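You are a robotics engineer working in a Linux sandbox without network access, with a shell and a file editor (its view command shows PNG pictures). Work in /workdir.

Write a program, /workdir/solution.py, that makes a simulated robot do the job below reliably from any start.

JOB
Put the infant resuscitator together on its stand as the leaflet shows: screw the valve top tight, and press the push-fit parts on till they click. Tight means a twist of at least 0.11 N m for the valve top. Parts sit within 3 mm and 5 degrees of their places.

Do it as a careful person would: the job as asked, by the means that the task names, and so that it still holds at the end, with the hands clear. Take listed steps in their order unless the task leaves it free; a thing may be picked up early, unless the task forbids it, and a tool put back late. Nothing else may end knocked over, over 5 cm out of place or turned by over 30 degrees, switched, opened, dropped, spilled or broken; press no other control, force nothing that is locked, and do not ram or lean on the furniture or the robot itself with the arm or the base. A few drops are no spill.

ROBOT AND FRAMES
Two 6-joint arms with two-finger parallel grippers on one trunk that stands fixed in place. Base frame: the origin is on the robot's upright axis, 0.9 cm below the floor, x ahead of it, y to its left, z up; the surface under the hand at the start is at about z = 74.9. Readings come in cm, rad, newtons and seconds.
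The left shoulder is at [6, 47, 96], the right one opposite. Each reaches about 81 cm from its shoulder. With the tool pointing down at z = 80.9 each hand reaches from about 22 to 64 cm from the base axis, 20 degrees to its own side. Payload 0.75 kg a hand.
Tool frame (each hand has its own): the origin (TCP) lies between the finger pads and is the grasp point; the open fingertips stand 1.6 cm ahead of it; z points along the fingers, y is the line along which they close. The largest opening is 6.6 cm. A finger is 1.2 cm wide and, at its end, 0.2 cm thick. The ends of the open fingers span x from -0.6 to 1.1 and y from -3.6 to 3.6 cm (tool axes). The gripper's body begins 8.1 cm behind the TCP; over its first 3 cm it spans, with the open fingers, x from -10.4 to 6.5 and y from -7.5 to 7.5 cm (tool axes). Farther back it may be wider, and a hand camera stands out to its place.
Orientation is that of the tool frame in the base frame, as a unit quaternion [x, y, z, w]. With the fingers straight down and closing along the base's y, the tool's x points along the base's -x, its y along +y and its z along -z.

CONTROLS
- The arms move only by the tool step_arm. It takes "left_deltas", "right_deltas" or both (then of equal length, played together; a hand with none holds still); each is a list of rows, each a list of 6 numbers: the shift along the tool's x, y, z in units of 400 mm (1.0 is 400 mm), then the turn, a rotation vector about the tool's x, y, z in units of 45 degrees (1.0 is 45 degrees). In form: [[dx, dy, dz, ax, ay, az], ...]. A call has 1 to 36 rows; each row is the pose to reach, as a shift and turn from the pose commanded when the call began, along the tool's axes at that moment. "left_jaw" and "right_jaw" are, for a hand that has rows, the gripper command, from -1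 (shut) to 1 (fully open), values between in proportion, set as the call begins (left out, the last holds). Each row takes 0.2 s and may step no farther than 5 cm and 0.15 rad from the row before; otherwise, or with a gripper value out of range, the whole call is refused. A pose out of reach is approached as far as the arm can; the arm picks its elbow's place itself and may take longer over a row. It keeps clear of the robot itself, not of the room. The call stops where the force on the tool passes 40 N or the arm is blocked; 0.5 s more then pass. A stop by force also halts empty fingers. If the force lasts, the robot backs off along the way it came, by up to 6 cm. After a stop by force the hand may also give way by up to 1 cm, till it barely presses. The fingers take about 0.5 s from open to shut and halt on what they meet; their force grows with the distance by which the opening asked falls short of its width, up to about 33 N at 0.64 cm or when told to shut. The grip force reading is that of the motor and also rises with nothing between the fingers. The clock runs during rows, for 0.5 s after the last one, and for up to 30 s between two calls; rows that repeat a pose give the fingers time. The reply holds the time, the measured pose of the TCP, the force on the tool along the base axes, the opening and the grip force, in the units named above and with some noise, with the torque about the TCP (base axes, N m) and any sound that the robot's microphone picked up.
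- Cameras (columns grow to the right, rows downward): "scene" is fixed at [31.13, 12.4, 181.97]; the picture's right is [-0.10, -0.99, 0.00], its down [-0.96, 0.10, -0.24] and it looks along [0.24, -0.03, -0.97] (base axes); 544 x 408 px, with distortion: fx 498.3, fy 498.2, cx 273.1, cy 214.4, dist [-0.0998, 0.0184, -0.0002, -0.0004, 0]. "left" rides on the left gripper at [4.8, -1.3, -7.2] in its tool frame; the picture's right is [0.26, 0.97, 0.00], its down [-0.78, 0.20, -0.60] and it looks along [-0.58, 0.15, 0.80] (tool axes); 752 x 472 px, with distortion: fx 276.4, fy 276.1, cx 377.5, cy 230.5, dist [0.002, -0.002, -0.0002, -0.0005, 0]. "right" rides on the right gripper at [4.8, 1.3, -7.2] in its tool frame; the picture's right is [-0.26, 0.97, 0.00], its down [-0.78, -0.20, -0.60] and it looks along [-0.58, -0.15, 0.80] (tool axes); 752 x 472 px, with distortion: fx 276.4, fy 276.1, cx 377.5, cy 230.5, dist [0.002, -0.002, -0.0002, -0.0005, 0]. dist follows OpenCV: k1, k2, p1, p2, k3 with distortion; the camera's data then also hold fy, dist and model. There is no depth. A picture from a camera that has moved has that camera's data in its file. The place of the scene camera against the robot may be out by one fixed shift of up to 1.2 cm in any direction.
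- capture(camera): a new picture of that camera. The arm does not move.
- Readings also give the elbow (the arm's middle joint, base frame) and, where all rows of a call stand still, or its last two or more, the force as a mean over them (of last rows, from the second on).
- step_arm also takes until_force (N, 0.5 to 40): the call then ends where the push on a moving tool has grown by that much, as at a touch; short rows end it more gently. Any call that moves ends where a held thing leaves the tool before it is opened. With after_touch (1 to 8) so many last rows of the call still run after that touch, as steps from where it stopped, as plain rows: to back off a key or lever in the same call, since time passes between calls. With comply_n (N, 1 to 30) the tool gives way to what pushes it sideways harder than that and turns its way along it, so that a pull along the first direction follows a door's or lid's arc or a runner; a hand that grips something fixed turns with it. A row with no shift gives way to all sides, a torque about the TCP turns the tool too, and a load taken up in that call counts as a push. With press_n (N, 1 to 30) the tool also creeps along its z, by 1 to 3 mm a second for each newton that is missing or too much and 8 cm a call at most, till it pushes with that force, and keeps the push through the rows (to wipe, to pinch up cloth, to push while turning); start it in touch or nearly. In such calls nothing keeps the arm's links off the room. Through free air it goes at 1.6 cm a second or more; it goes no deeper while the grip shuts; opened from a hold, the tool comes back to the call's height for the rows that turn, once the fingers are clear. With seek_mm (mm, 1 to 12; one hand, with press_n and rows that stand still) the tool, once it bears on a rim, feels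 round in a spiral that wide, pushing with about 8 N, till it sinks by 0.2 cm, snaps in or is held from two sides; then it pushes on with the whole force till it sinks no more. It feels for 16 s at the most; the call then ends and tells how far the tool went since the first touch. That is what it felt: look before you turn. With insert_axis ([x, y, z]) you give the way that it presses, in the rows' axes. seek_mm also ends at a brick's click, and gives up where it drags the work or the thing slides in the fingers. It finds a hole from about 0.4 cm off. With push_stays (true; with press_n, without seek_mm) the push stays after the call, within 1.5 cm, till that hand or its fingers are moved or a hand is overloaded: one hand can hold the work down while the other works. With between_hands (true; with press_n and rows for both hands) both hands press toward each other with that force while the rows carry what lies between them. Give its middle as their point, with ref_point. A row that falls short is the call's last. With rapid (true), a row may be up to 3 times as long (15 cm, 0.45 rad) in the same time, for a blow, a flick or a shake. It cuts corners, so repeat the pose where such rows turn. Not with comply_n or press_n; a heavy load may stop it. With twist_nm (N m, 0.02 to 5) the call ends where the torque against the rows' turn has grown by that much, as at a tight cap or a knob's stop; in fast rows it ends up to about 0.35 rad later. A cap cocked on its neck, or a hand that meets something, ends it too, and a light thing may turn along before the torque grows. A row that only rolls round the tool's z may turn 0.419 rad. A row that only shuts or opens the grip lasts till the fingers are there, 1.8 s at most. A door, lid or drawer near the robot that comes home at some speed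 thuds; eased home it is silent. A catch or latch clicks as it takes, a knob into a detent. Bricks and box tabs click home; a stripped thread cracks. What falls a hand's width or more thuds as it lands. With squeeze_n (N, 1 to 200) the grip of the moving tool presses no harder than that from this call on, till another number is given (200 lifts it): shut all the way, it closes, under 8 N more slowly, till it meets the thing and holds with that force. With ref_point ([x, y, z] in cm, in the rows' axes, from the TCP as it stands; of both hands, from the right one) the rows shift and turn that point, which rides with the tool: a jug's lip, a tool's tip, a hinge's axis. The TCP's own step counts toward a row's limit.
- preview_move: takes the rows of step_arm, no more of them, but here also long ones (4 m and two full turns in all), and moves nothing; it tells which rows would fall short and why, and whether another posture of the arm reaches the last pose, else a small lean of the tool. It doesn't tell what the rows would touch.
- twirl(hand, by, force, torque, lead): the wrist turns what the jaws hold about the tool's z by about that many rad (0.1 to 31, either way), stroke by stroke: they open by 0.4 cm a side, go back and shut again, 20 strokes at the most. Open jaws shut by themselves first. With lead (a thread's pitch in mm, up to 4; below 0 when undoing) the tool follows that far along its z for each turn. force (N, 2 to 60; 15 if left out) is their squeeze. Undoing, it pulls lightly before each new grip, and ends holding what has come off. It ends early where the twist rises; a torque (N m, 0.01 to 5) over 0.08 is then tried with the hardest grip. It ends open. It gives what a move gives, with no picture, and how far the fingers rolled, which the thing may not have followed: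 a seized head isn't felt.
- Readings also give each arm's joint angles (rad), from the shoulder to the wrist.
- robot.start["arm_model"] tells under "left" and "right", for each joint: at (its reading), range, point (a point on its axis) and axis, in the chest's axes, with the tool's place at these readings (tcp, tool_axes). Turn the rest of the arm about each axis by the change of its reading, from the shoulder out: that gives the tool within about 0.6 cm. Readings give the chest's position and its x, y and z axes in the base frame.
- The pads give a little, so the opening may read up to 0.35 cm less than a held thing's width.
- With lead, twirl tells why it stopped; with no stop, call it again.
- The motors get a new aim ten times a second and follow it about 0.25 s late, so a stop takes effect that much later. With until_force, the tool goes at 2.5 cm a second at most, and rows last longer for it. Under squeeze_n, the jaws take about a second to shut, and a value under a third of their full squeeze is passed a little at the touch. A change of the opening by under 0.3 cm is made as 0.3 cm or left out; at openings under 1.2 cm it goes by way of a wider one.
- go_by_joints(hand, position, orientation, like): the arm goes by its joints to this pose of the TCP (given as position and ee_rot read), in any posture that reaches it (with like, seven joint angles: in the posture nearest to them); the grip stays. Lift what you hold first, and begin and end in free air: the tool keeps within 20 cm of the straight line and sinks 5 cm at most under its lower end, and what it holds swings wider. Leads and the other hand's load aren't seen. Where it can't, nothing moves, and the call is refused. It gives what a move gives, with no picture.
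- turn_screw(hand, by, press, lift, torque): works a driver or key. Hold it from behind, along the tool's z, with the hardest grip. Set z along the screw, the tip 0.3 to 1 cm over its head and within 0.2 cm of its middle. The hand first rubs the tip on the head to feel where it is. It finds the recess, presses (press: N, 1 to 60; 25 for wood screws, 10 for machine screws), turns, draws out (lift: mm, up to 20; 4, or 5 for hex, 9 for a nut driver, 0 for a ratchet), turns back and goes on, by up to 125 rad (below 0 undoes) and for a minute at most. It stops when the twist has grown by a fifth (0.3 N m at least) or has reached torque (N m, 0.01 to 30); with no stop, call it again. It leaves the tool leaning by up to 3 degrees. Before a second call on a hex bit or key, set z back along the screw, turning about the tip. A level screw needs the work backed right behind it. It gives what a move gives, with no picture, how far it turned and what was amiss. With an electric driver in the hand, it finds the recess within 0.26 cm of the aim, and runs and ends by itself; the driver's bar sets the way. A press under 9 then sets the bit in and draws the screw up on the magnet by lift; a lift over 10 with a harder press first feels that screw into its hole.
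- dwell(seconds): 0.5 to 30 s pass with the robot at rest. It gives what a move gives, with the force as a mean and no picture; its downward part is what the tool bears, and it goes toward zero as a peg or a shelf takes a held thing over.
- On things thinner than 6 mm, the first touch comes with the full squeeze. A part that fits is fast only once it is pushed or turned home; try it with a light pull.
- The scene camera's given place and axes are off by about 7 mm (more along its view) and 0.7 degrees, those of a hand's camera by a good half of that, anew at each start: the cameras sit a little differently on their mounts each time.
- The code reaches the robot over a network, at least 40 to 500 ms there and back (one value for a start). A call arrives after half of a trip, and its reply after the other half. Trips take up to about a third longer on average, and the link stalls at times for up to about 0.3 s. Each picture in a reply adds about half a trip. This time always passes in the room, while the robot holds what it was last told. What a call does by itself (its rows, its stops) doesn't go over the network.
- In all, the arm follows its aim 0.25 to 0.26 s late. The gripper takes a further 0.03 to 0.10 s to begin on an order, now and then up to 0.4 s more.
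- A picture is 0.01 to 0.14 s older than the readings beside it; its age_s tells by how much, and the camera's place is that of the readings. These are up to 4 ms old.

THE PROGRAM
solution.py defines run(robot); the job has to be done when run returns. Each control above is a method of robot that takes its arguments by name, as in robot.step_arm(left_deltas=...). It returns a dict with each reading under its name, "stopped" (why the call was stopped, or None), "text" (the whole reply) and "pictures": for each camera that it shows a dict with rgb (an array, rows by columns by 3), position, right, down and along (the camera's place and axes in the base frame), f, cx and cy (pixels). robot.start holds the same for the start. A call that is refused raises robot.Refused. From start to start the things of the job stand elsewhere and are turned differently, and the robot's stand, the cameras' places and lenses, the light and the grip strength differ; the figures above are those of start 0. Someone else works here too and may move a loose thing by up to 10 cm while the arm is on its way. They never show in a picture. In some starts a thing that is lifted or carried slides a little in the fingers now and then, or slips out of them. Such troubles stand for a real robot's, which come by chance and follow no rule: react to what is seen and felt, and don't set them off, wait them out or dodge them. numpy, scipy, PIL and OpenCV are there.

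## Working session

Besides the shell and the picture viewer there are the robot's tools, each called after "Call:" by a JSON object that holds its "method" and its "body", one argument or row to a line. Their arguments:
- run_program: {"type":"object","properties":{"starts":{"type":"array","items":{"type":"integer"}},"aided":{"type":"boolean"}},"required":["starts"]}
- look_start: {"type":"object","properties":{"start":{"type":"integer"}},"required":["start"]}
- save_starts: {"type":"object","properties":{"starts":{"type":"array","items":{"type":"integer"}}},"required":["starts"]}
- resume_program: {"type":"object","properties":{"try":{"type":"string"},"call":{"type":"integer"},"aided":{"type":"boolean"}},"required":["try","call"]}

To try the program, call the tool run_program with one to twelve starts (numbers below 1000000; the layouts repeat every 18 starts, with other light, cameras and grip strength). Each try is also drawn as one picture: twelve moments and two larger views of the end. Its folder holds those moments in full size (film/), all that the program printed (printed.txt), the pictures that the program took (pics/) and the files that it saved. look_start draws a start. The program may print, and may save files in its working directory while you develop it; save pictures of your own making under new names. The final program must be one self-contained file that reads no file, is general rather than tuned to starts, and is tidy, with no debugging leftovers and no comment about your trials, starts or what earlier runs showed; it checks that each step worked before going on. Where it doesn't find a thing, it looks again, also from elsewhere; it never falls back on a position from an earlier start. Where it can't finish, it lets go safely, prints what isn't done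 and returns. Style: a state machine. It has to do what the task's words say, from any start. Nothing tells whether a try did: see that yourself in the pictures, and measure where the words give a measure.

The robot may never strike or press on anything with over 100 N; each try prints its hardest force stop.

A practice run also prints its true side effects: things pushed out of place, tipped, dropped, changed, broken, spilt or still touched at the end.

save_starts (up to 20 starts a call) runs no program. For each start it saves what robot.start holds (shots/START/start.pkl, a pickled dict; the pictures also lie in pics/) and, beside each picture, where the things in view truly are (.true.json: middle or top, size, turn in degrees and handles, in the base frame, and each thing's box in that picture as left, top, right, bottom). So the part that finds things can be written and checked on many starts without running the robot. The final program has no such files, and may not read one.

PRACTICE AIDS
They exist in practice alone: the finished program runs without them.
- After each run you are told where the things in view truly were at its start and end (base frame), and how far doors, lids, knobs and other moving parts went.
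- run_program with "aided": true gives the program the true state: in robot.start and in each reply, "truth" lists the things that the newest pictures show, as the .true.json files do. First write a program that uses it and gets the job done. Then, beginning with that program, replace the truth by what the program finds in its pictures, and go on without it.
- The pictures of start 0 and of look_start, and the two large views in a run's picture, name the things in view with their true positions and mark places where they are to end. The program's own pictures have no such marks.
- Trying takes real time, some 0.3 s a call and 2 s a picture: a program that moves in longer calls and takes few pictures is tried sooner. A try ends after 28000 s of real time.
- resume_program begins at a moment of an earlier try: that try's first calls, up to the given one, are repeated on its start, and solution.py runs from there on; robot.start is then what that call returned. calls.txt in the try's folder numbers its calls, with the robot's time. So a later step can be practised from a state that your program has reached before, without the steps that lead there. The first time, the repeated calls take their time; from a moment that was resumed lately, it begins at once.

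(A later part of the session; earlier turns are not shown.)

Call:
{"method": "run_program", "body": {
  "starts": [36,37,38,39,40,41,42,43,44],
  "aided": true
}}

```text
start 36: the program ran to its end; ended at 1895 s after 885 calls; force stops 0; side effects: none; picture: runs/026_start36/film.png
truly, at the start (base frame, cm): resuscitator stand middle [56.5, 13.4, 76.7], turned 157.0 degrees; intake housing middle [38.7, 34.9, 78.7], turned -80.0 degrees; intake disc middle [60.5, 39.0, 75.5], turned 126.0 degrees; lip valve middle [39.9, -12.5, 76.2], turned -172.0 degrees; membrane ring middle [47.8, -31.4, 76.2], turned -90.0 degrees; resuscitator bag middle [37.9, 45.5, 78.8], turned 86.0 degrees; valve body middle [47.6, 38.5, 77.7], turned 79.0 degrees; valve top middle [46.7, -25.3, 78.2], turned 77.0 degrees; exhaust diverter middle [58.2, -21.0, 76.5], turned 48.0 degrees; face mask middle [58.2, -31.5, 77.7], turned 135.0 degrees; pressure limiter middle [45.7, -8.0, 75.9], turned 83.0 degrees; valve parts tray middle [53.3, -24.2, 75.6], turned -90.0 degrees; bag parts tray middle [43.1, 41.3, 75.6], turned -80.0 degrees
truly, at the end (base frame, cm): resuscitator stand middle [41.0, 4.1, 76.7], turned 153.0 degrees; intake housing middle [41.0, 4.1, 79.2], turned -37.0 degrees; resuscitator bag middle [41.0, 4.1, 86.2], turned 111.0 degrees; valve body middle [40.2, 2.2, 93.5], turned -113.0 degrees; valve top middle [41.0, 4.1, 97.0], turned 154.0 degrees; exhaust diverter middle [41.2, 4.6, 96.8], turned -110.0 degrees; face mask middle [41.0, 4.1, 99.6], turned 122.0 degrees; pressure limiter middle [39.0, -0.5, 95.5], turned -142.0 degrees; bag parts tray middle [43.1, 41.3, 75.6], turned -80.0 degrees; valve parts tray middle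 [53.3, -24.2, 75.6], turned -90.0 degrees
align: the face mask has left the fingers
square_up: the pressure limiter is no longer where it was
The resuscitator is put together.

start 37: the program ran to its end; ended at 1571 s after 741 calls; force stops 0; side effects: none; picture: runs/026_start37/film.png
truly, at the start (base frame, cm): resuscitator stand middle [40.6, -13.4, 75.9], turned -179.0 degrees; intake disc middle [38.0, 28.2, 74.7], turned 171.0 degrees; lip valve middle [31.2, -27.8, 75.3], turned 14.0 degrees; membrane ring middle [30.1, -33.9, 74.6], turned -45.0 degrees; resuscitator bag middle [56.2, 17.0, 78.0], turned 171.0 degrees; valve body middle [48.4, 12.8, 76.9], turned 106.0 degrees; valve top middle [38.5, -42.7, 77.4], turned 137.0 degrees; exhaust diverter middle [47.2, -36.1, 75.7], turned -142.0 degrees; face mask middle [46.9, -55.2, 76.9], turned 92.0 degrees; pressure limiter middle [39.6, -49.1, 75.9], turned 27.0 degrees; bag parts tray middle [50.1, 11.3, 74.8], turned -85.0 degrees; valve parts tray middle [41.9, -44.3, 74.8], turned -101.0 degrees; resuscitator leaflet middle [71.6, -37.2, 87.3], turned -91.0 degrees
truly, at the end (base frame, cm): resuscitator stand middle [33.5, -9.9, 75.9], turned 178.0 degrees; intake housing middle [33.5, -9.9, 78.4], turned -44.0 degrees; resuscitator bag middle [33.5, -9.9, 85.4], turned 156.0 degrees; valve body middle [33.4, -11.9, 92.7], turned -92.0 degrees; valve top middle [33.5, -9.9, 96.2], turned -56.0 degrees; exhaust diverter middle [33.5, -9.3, 96.0], turned -92.0 degrees; face mask middle [43.9, -54.5, 77.0], turned 82.0 degrees; pressure limiter middle [39.5, -48.9, 75.9], turned 117.0 degrees; valve parts tray middle [41.9, -44.3, 74.8], turned -101.0 degrees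; theatre towel middle [56.8, -74.6, 76.3], its own corners [[54.6, -76.5, 74.1], [50.5, -84.9, 77.3], [59.5, -82.0, 77.9], [61.8, -67.4, 74.1]], 19% lying open; resuscitator leaflet middle [71.6, -37.2, 87.3], turned -91.0 degrees
align: the face mask has left the fingers
pick: the face mask is no longer where it was
pick: the face mask is no longer where it was
pick: the face mask is no longer where it was

start 38: the program ran to its end; ended at 1648 s after 796 calls; force stops 0; side effects: none; picture: runs/026_start38/film.png
truly, at the start (base frame, cm): resuscitator stand middle [53.7, -9.6, 76.8], turned 77.0 degrees; intake housing middle [45.1, 15.9, 78.8], turned -129.0 degrees; intake disc middle [46.1, 22.7, 76.4], turned 18.0 degrees; lip valve middle [34.8, -27.3, 76.2], turned 145.0 degrees; membrane ring middle [43.0, -56.8, 75.5], turned 124.0 degrees; resuscitator bag middle [61.7, 24.9, 79.0], turned 163.0 degrees; valve body middle [59.9, 9.9, 77.8], turned 34.0 degrees; valve top middle [38.2, -38.3, 78.3], turned -176.0 degrees; exhaust diverter middle [44.5, -43.4, 76.6], turned 95.0 degrees; face mask middle [28.4, -43.2, 77.0], turned 71.0 degrees; pressure limiter middle [39.4, -50.7, 76.8], turned -73.0 degrees; valve parts tray middle [41.3, -42.4, 75.7], turned -99.0 degrees; bag parts tray middle [53.0, 19.5, 75.7], turned -106.0 degrees; resuscitator leaflet middle [67.0, -44.3, 88.2], turned -102.0 degrees
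truly, at the end (base frame, cm): resuscitator stand middle [37.2, -2.5, 76.8], turned 83.0 degrees; intake housing middle [37.3, -2.4, 79.3], turned -152.0 degrees; resuscitator bag middle [37.3, -2.4, 86.3], turned 104.0 degrees; valve body middle [36.0, -16.7, 76.7], turned -165.0 degrees; valve top middle [38.8, -19.5, 77.4], turned 22.0 degrees; exhaust diverter middle [39.3, -19.2, 77.5], turned -165.0 degrees; face mask middle [39.4, -22.1, 77.6], turned -165.0 degrees; pressure limiter middle [33.0, -14.4, 76.0], turned -2.0 degrees; bag parts tray middle [53.0, 19.5, 75.7], turned -106.0 degrees; valve parts tray middle [41.3, -42.4, 75.7], turned -99.0 degrees
d.look(), self.part)
                                              ^^^^^^^^^^^^^^^^^^^^^
AttributeError: 'World' object has no attribute 'find_above'

start 39: the program ran to its end; ended at 1396 s after 578 calls; force stops 0; side effects: none; picture: runs/026_start39/film.png
truly, at the start (base frame, cm): resuscitator stand middle [52.8, -0.8, 74.8], turned 103.0 degrees; intake housing middle [44.5, 35.5, 76.8], turned -169.0 degrees; intake disc middle [48.6, 21.0, 74.4], turned -110.0 degrees; lip valve middle [53.7, -42.4, 74.3], turned -159.0 degrees; membrane ring middle [37.5, -42.6, 74.4], turned 87.0 degrees; resuscitator bag middle [52.4, 33.9, 76.9], turned -173.0 degrees; valve body middle [58.7, 18.0, 75.0], turned 107.0 degrees; valve top middle [37.7, -29.1, 76.3], turned 175.0 degrees; exhaust diverter middle [44.8, -27.8, 74.7], turned -99.0 degrees; face mask middle [36.5, -35.9, 75.8], turned 159.0 degrees; pressure limiter middle [53.1, -20.2, 74.1], turned -39.0 degrees; valve parts tray middle [40.5, -33.2, 73.7], turned -99.0 degrees; bag parts tray middle [48.8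, 27.3, 73.7], turned -108.0 degrees
truly, at the end (base frame, cm): resuscitator stand middle [39.6, -3.0, 74.8], turned 104.0 degrees; intake housing middle [39.6, -3.0, 77.3], turned 91.0 degrees; lip valve middle [39.6, -3.0, 94.3], turned -116.0 degrees; membrane ring middle [34.4, -44.9, 74.8], turned -30.0 degrees; resuscitator bag middle [39.6, -3.0, 84.3], turned 105.0 degrees; valve body middle [37.7, -3.6, 91.6], turned -163.0 degrees; valve top middle [39.6, -3.0, 95.1], turned 135.0 degrees; exhaust diverter middle [44.8, -27.8, 74.7], turned -99.0 degrees; face mask middle [36.5, -35.9, 75.8], turned 159.0 degrees; pressure limiter middle [53.1, -20.2, 74.1], turned -39.0 degrees; theatre towel middle [54.5, -65.9, 75.2], its own corners [[52.1, -67.6, 73.1], [47.3, -75.6, 76.2], [57.0, -73.4, 76.6], [59.9, -59.1, 73.1]], 19% lying open; valve parts tray middle [40.5, -33.3, 73.7], turned -99.0 degrees; resuscitator leaflet middle [71.6, -25.0, 86.3], turned -100.0 degrees; bag parts tray middle [48.8, 27.3, 73.7], turned -108.0 degrees
align: the membrane ring has left the fingers
pick: the membrane ring is no longer where it was
pick: the membrane ring is no longer where it was
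pick: the membrane ring is no longer where it was

start 40: the program ran to its end; ended at 1959 s after 828 calls; force stops 0; side effects: none; picture: runs/026_start40/film.png
truly, at the start (base frame, cm): resuscitator stand middle [52.1, 1.8, 75.4], turned -72.0 degrees; intake housing middle [54.7, 17.6, 76.6], turned 129.0 degrees; intake disc middle [43.6, 24.9, 75.0], turned 149.0 degrees; lip valve middle [57.5, -17.0, 75.7], turned 177.0 degrees; membrane ring middle [60.7, -21.9, 74.9], turned 107.0 degrees; resuscitator bag middle [38.6, 32.0, 77.5], turned -79.0 degrees; valve body middle [55.4, 37.4, 76.4], turned -7.0 degrees; valve top middle [48.2, -28.4, 76.9], turned -80.0 degrees; exhaust diverter middle [61.6, -35.0, 75.2], turned 6.0 degrees; face mask middle [39.1, -16.7, 75.6], turned -5.0 degrees; pressure limiter middle [66.3, -29.5, 74.6], turned -79.0 degrees; valve parts tray middle [53.6, -27.4, 74.3], turned -80.0 degrees; bag parts tray middle [47.8, 31.3, 74.3], turned -67.0 degrees
truly, at the end (base frame, cm): resuscitator stand middle [39.7, -3.6, 75.4], turned -69.0 degrees; intake housing middle [39.6, -3.5, 77.9], turned 111.0 degrees; resuscitator bag middle [39.6, -3.5, 84.9], turned 128.0 degrees; valve body middle [37.8, -4.3, 92.2], turned -159.0 degrees; valve top middle [39.6, -3.5, 95.7], turned -49.0 degrees; exhaust diverter middle [40.2, -3.3, 95.5], turned -158.0 degrees; face mask middle [39.6, -3.5, 98.3], turned 4.0 degrees; pressure limiter middle [66.3, -29.5, 74.6], turned -79.0 degrees; valve parts tray middle [53.6, -27.4, 74.3], turned -80.0 degrees; resuscitator leaflet middle [82.9, -14.4, 86.9], turned -93.0 degrees; theatre towel middle [76.4, -54.4, 75.8], its own corners [[74.7,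 -56.8, 73.7], [73.0, -65.9, 76.8], [81.0, -60.7, 77.4], [79.2, -46.1, 73.7]], 19% lying open; bag parts tray middle [47.8, 31.3, 74.3], turned -67.0 degrees
pick: the membrane ring is no longer where it was
align: the face mask has left the fingers
pick: the pressure limiter cannot be taken where it is
pick: the pressure limiter cannot be taken where it is
pick: the pressure limiter cannot be taken where it is
pick: the pressure limiter cannot be taken where it is

start 41: the program ran to its end; ended at 1038 s after 401 calls; force stops 0; side effects: none; picture: runs/026_start41/film.png
truly, at the start (base frame, cm): resuscitator stand middle [50.6, -10.1, 74.8], turned 47.0 degrees; intake housing middle [60.4, 25.3, 76.0], turned 1.0 degrees; intake disc middle [43.6, 20.9, 74.4], turned 97.0 degrees; lip valve middle [52.7, -41.4, 74.3], turned 66.0 degrees; membrane ring middle [26.8, -31.9, 73.6], turned 39.0 degrees; resuscitator bag middle [50.8, 24.4, 80.3], turned -80.0 degrees; valve body middle [55.9, 15.2, 75.8], turned -9.0 degrees; valve top middle [38.4, -24.4, 76.3], turned 109.0 degrees; exhaust diverter middle [44.6, -31.5, 74.7], turned -128.0 degrees; face mask middle [44.0, -50.2, 75.0], turned -117.0 degrees; pressure limiter middle [51.2, -33.6, 74.9], turned -38.0 degrees; valve parts tray middle [41.8, -33.5, 73.7], turned -103.0 degrees; bag parts tray middle [46.6, 19.1, 73.7], turned -80.0 degrees
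truly, at the end (base frame, cm): resuscitator stand middle [36.4, -5.2, 74.8], turned 53.0 degrees; intake housing middle [36.4, -5.2, 77.3], turned 27.0 degrees; lip valve middle [36.4, -5.2, 94.3], turned 135.0 degrees; membrane ring middle [26.8, -31.9, 73.6], turned 39.0 degrees; resuscitator bag middle [36.4, -5.2, 84.3], turned -118.0 degrees; valve body middle [35.2, -6.8, 91.6], turned -127.0 degrees; valve top middle [38.3, -24.4, 76.3], turned 108.0 degrees; exhaust diverter middle [44.4, -31.6, 74.7], turned -128.0 degrees; face mask middle [44.0, -50.2, 75.0], turned -117.0 degrees; pressure limiter middle [50.9, -33.7, 74.9], turned 90.0 degrees; valve parts tray middle [41.5, -33.5, 73.7], turned -103.0 degrees; resuscitator leaflet middle [75.6, -33.0, 86.3], turned -93.0 degrees; bag parts tray middle [46.6, 19.1, 73.7], turned -80.0 degrees
pick: the valve body is no longer where it was
pick: the valve top is no longer where it was
pick: the valve top is no longer where it was
pick: the valve top is no longer where it was
pick: the valve top is no longer where it was

start 42: the program ran to its end; ended at 587 s after 208 calls; force stops 0; side effects: none; picture: runs/026_start42/film.png
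truly, at the start (base frame, cm): resuscitator stand middle [58.3, -12.0, 76.6], turned -53.0 degrees; intake housing middle [53.8, 22.5, 78.6], turned 177.0 degrees; intake disc middle [55.1, 30.0, 76.2], turned -144.0 degrees; lip valve middle [56.6, -31.4, 76.0], turned 40.0 degrees; membrane ring middle [36.1, -39.2, 76.1], turned -24.0 degrees; resuscitator bag middle [71.5, 28.1, 78.7], turned 76.0 degrees; valve body middle [65.9, 18.7, 77.6], turned 86.0 degrees; valve top middle [36.7, -33.5, 78.1], turned -109.0 degrees; exhaust diverter middle [40.7, -26.6, 76.4], turned -33.0 degrees; face mask middle [43.8, -39.3, 77.6], turned 10.0 degrees; pressure limiter middle [50.7, -50.3, 75.8], turned -145.0 degrees; valve parts tray middle [41.8, -35.3, 75.5], turned -109.0 degrees; resuscitator leaflet middle [78.5, -31.6, 88.0], turned -113.0 degrees; bag parts tray middle [62.2, 24.3, 75.5], turned -101.0 degrees; theatre towel middle [54.3, -67.3, 77.0], its own corners [[51.8, -68.7, 74.8], [46.4, -76.3, 78.0], [55.8, -75.0, 78.5], [60.3, -60.9, 74.8]], 19% lying open
truly, at the end (base frame, cm): resuscitator stand middle [42.4, -7.4, 76.6], turned -47.0 degrees; intake housing middle [42.5, -7.4, 79.1], turned 115.0 degrees; intake disc middle [42.5, -7.5, 81.2], turned 148.0 degrees; lip valve middle [56.6, -31.4, 76.0], turned 40.0 degrees; membrane ring middle [36.1, -39.2, 76.1], turned -24.0 degrees; resuscitator bag middle [70.0, 28.5, 78.7], turned 165.0 degrees; valve body middle [65.9, 18.7, 77.6], turned 86.0 degrees; valve top middle [36.7, -33.5, 78.1], turned -109.0 degrees; exhaust diverter middle [40.7, -26.6, 76.4], turned -33.0 degrees; face mask middle [43.8, -39.3, 77.6], turned 10.0 degrees; pressure limiter middle [50.7, -50.3,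 75.8], turned -145.0 degrees; bag parts tray middle [62.2, 24.3, 75.5], turned -101.0 degrees; valve parts tray middle [41.8, -35.3, 75.5], turned -109.0 degrees; theatre towel middle [54.3, -67.3, 77.0], its own corners [[51.8, -68.7, 74.8], [46.4, -76.3, 78.0], [55.8, -75.0, 78.5], [60.3, -60.9, 74.8]], 19% lying open
pick: the bag cannot be taken where it is
pick: the bag cannot be taken where it is
pick: the bag cannot be taken where it is
pick: the bag cannot be taken where it is

start 43: the program ran to its end; ended at 1711 s after 850 calls; force stops 0; side effects: none; picture: runs/026_start43/film.png
truly, at the start (base frame, cm): resuscitator stand middle [50.8, 3.3, 75.0], turned -25.0 degrees; intake housing middle [39.9, 26.8, 77.0], turned -101.0 degrees; intake disc middle [28.9, 25.4, 73.8], turned -40.0 degrees; lip valve middle [57.4, -25.8, 75.2], turned 6.0 degrees; membrane ring middle [50.9, -35.2, 74.5], turned -76.0 degrees; resuscitator bag middle [39.0, 35.9, 77.1], turned 145.0 degrees; valve body middle [50.3, 26.6, 76.0], turned -13.0 degrees; valve top middle [49.2, -28.2, 76.5], turned -76.0 degrees; exhaust diverter middle [55.6, -19.3, 74.8], turned -122.0 degrees; face mask middle [43.0, -34.1, 75.2], turned 20.0 degrees; pressure limiter middle [66.2, -21.3, 74.2], turned 113.0 degrees; bag parts tray middle [43.5, 28.6, 73.9], turned -79.0 degrees; valve parts tray middle [54.6, -26.9, 73.9], turned -76.0 degrees
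truly, at the end (base frame, cm): resuscitator stand middle [41.6, -4.7, 75.0], turned -32.0 degrees; intake housing middle [41.5, -4.7, 77.5], turned 164.0 degrees; resuscitator bag middle [41.5, -4.7, 84.5], turned 64.0 degrees; valve body middle [40.5, -6.4, 91.8], turned -120.0 degrees; valve top middle [41.5, -4.7, 95.3], turned -53.0 degrees; exhaust diverter middle [41.9, -4.3, 95.1], turned -130.0 degrees; face mask middle [41.5, -4.7, 97.9], turned -30.0 degrees; pressure limiter middle [66.2, -21.3, 74.2], turned 113.0 degrees; valve parts tray middle [54.6, -26.9, 73.9], turned -76.0 degrees; resuscitator leaflet middle [76.8, -7.5, 86.4], turned -79.0 degrees; theatre towel middle [78.9, -52.5, 75.4], its own corners [[77.4, -55.0, 73.2], [76.2, -64.2, 76.4], [83.8, -58.6, 77.0], [81.2, -44.1, 73.2]], 19% lying open; bag parts tray middle [43.5, 28.6, 73.9], turned -79.0 degrees
pick: the pressure limiter cannot be taken where it is
pick: the pressure limiter cannot be taken where it is
pick: the pressure limiter cannot be taken where it is
pick: the pressure limiter cannot be taken where it is

start 44: the program ran to its end; ended at 1581 s after 836 calls; force stops 0; side effects: none; picture: runs/026_start44/film.png
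truly, at the start (base frame, cm): resuscitator stand middle [50.4, 1.2, 76.8], turned 68.0 degrees; intake housing middle [37.2, 42.6, 78.0], turned 44.0 degrees; intake disc middle [61.8, 20.8, 75.6], turned 177.0 degrees; lip valve middle [41.1, -14.7, 76.2], turned -4.0 degrees; membrane ring middle [43.3, -38.1, 76.3], turned -175.0 degrees; resuscitator bag middle [45.4, 31.5, 78.9], turned -9.0 degrees; valve body middle [51.5, 24.6, 77.8], turned -98.0 degrees; valve top middle [44.3, -31.7, 78.3], turned -82.0 degrees; exhaust diverter middle [51.3, -22.4, 76.6], turned 162.0 degrees; face mask middle [55.3, -40.4, 77.8], turned -123.0 degrees; pressure limiter middle [44.6, -21.6, 76.8], turned 145.0 degrees; valve parts tray middle [49.8, -30.9, 75.7], turned -82.0 degrees; bag parts tray middle [48.3, 30.6, 75.7], turned -98.0 degrees; resuscitator leaflet middle [75.7, -16.4, 88.3], turned -91.0 degrees
truly, at the end (base frame, cm): resuscitator stand middle [40.0, 3.8, 76.8], turned 67.0 degrees; intake housing middle [40.0, 3.8, 79.3], turned 147.0 degrees; lip valve middle [35.3, -6.5, 79.6], turned -78.0 degrees; resuscitator bag middle [40.0, 3.8, 86.3], turned 133.0 degrees; valve body middle [34.0, -7.8, 77.0], turned -135.0 degrees; valve top middle [35.4, -6.4, 80.5], turned 2.0 degrees; exhaust diverter middle [35.8, -6.0, 80.3], turned -133.0 degrees; face mask middle [35.4, -6.4, 83.1], turned -47.0 degrees; pressure limiter middle [31.9, -9.9, 79.1], turned -156.0 degrees; bag parts tray middle [48.3, 30.6, 75.7], turned -98.0 degrees; valve parts tray middle [49.8, -30.9, 75.7], turned -82.0 degrees
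screw: the left arm was stopped: stopped in row 21 (left hand): the arm was blocked (hand on the other arm); the commanded pose is now the measured one
d.look(), self.part)
                                              ^^^^^^^^^^^^^^^^^^^^^
AttributeError: 'World' object has no attribute 'find_above'
```

```bash
cd /workdir && wc -l src/*.py && sort -n /tmp/mem.txt | tail -1
```

```text
   229 src/a_geometry.py
   146 src/b_parts.py
   184 src/c_arm.py
   208 src/d_estimate.py
   252 src/e_vision.py
   364 src/f_world.py
   218 src/g_search.py
   583 src/h_job.py
  2184 total
2197
```

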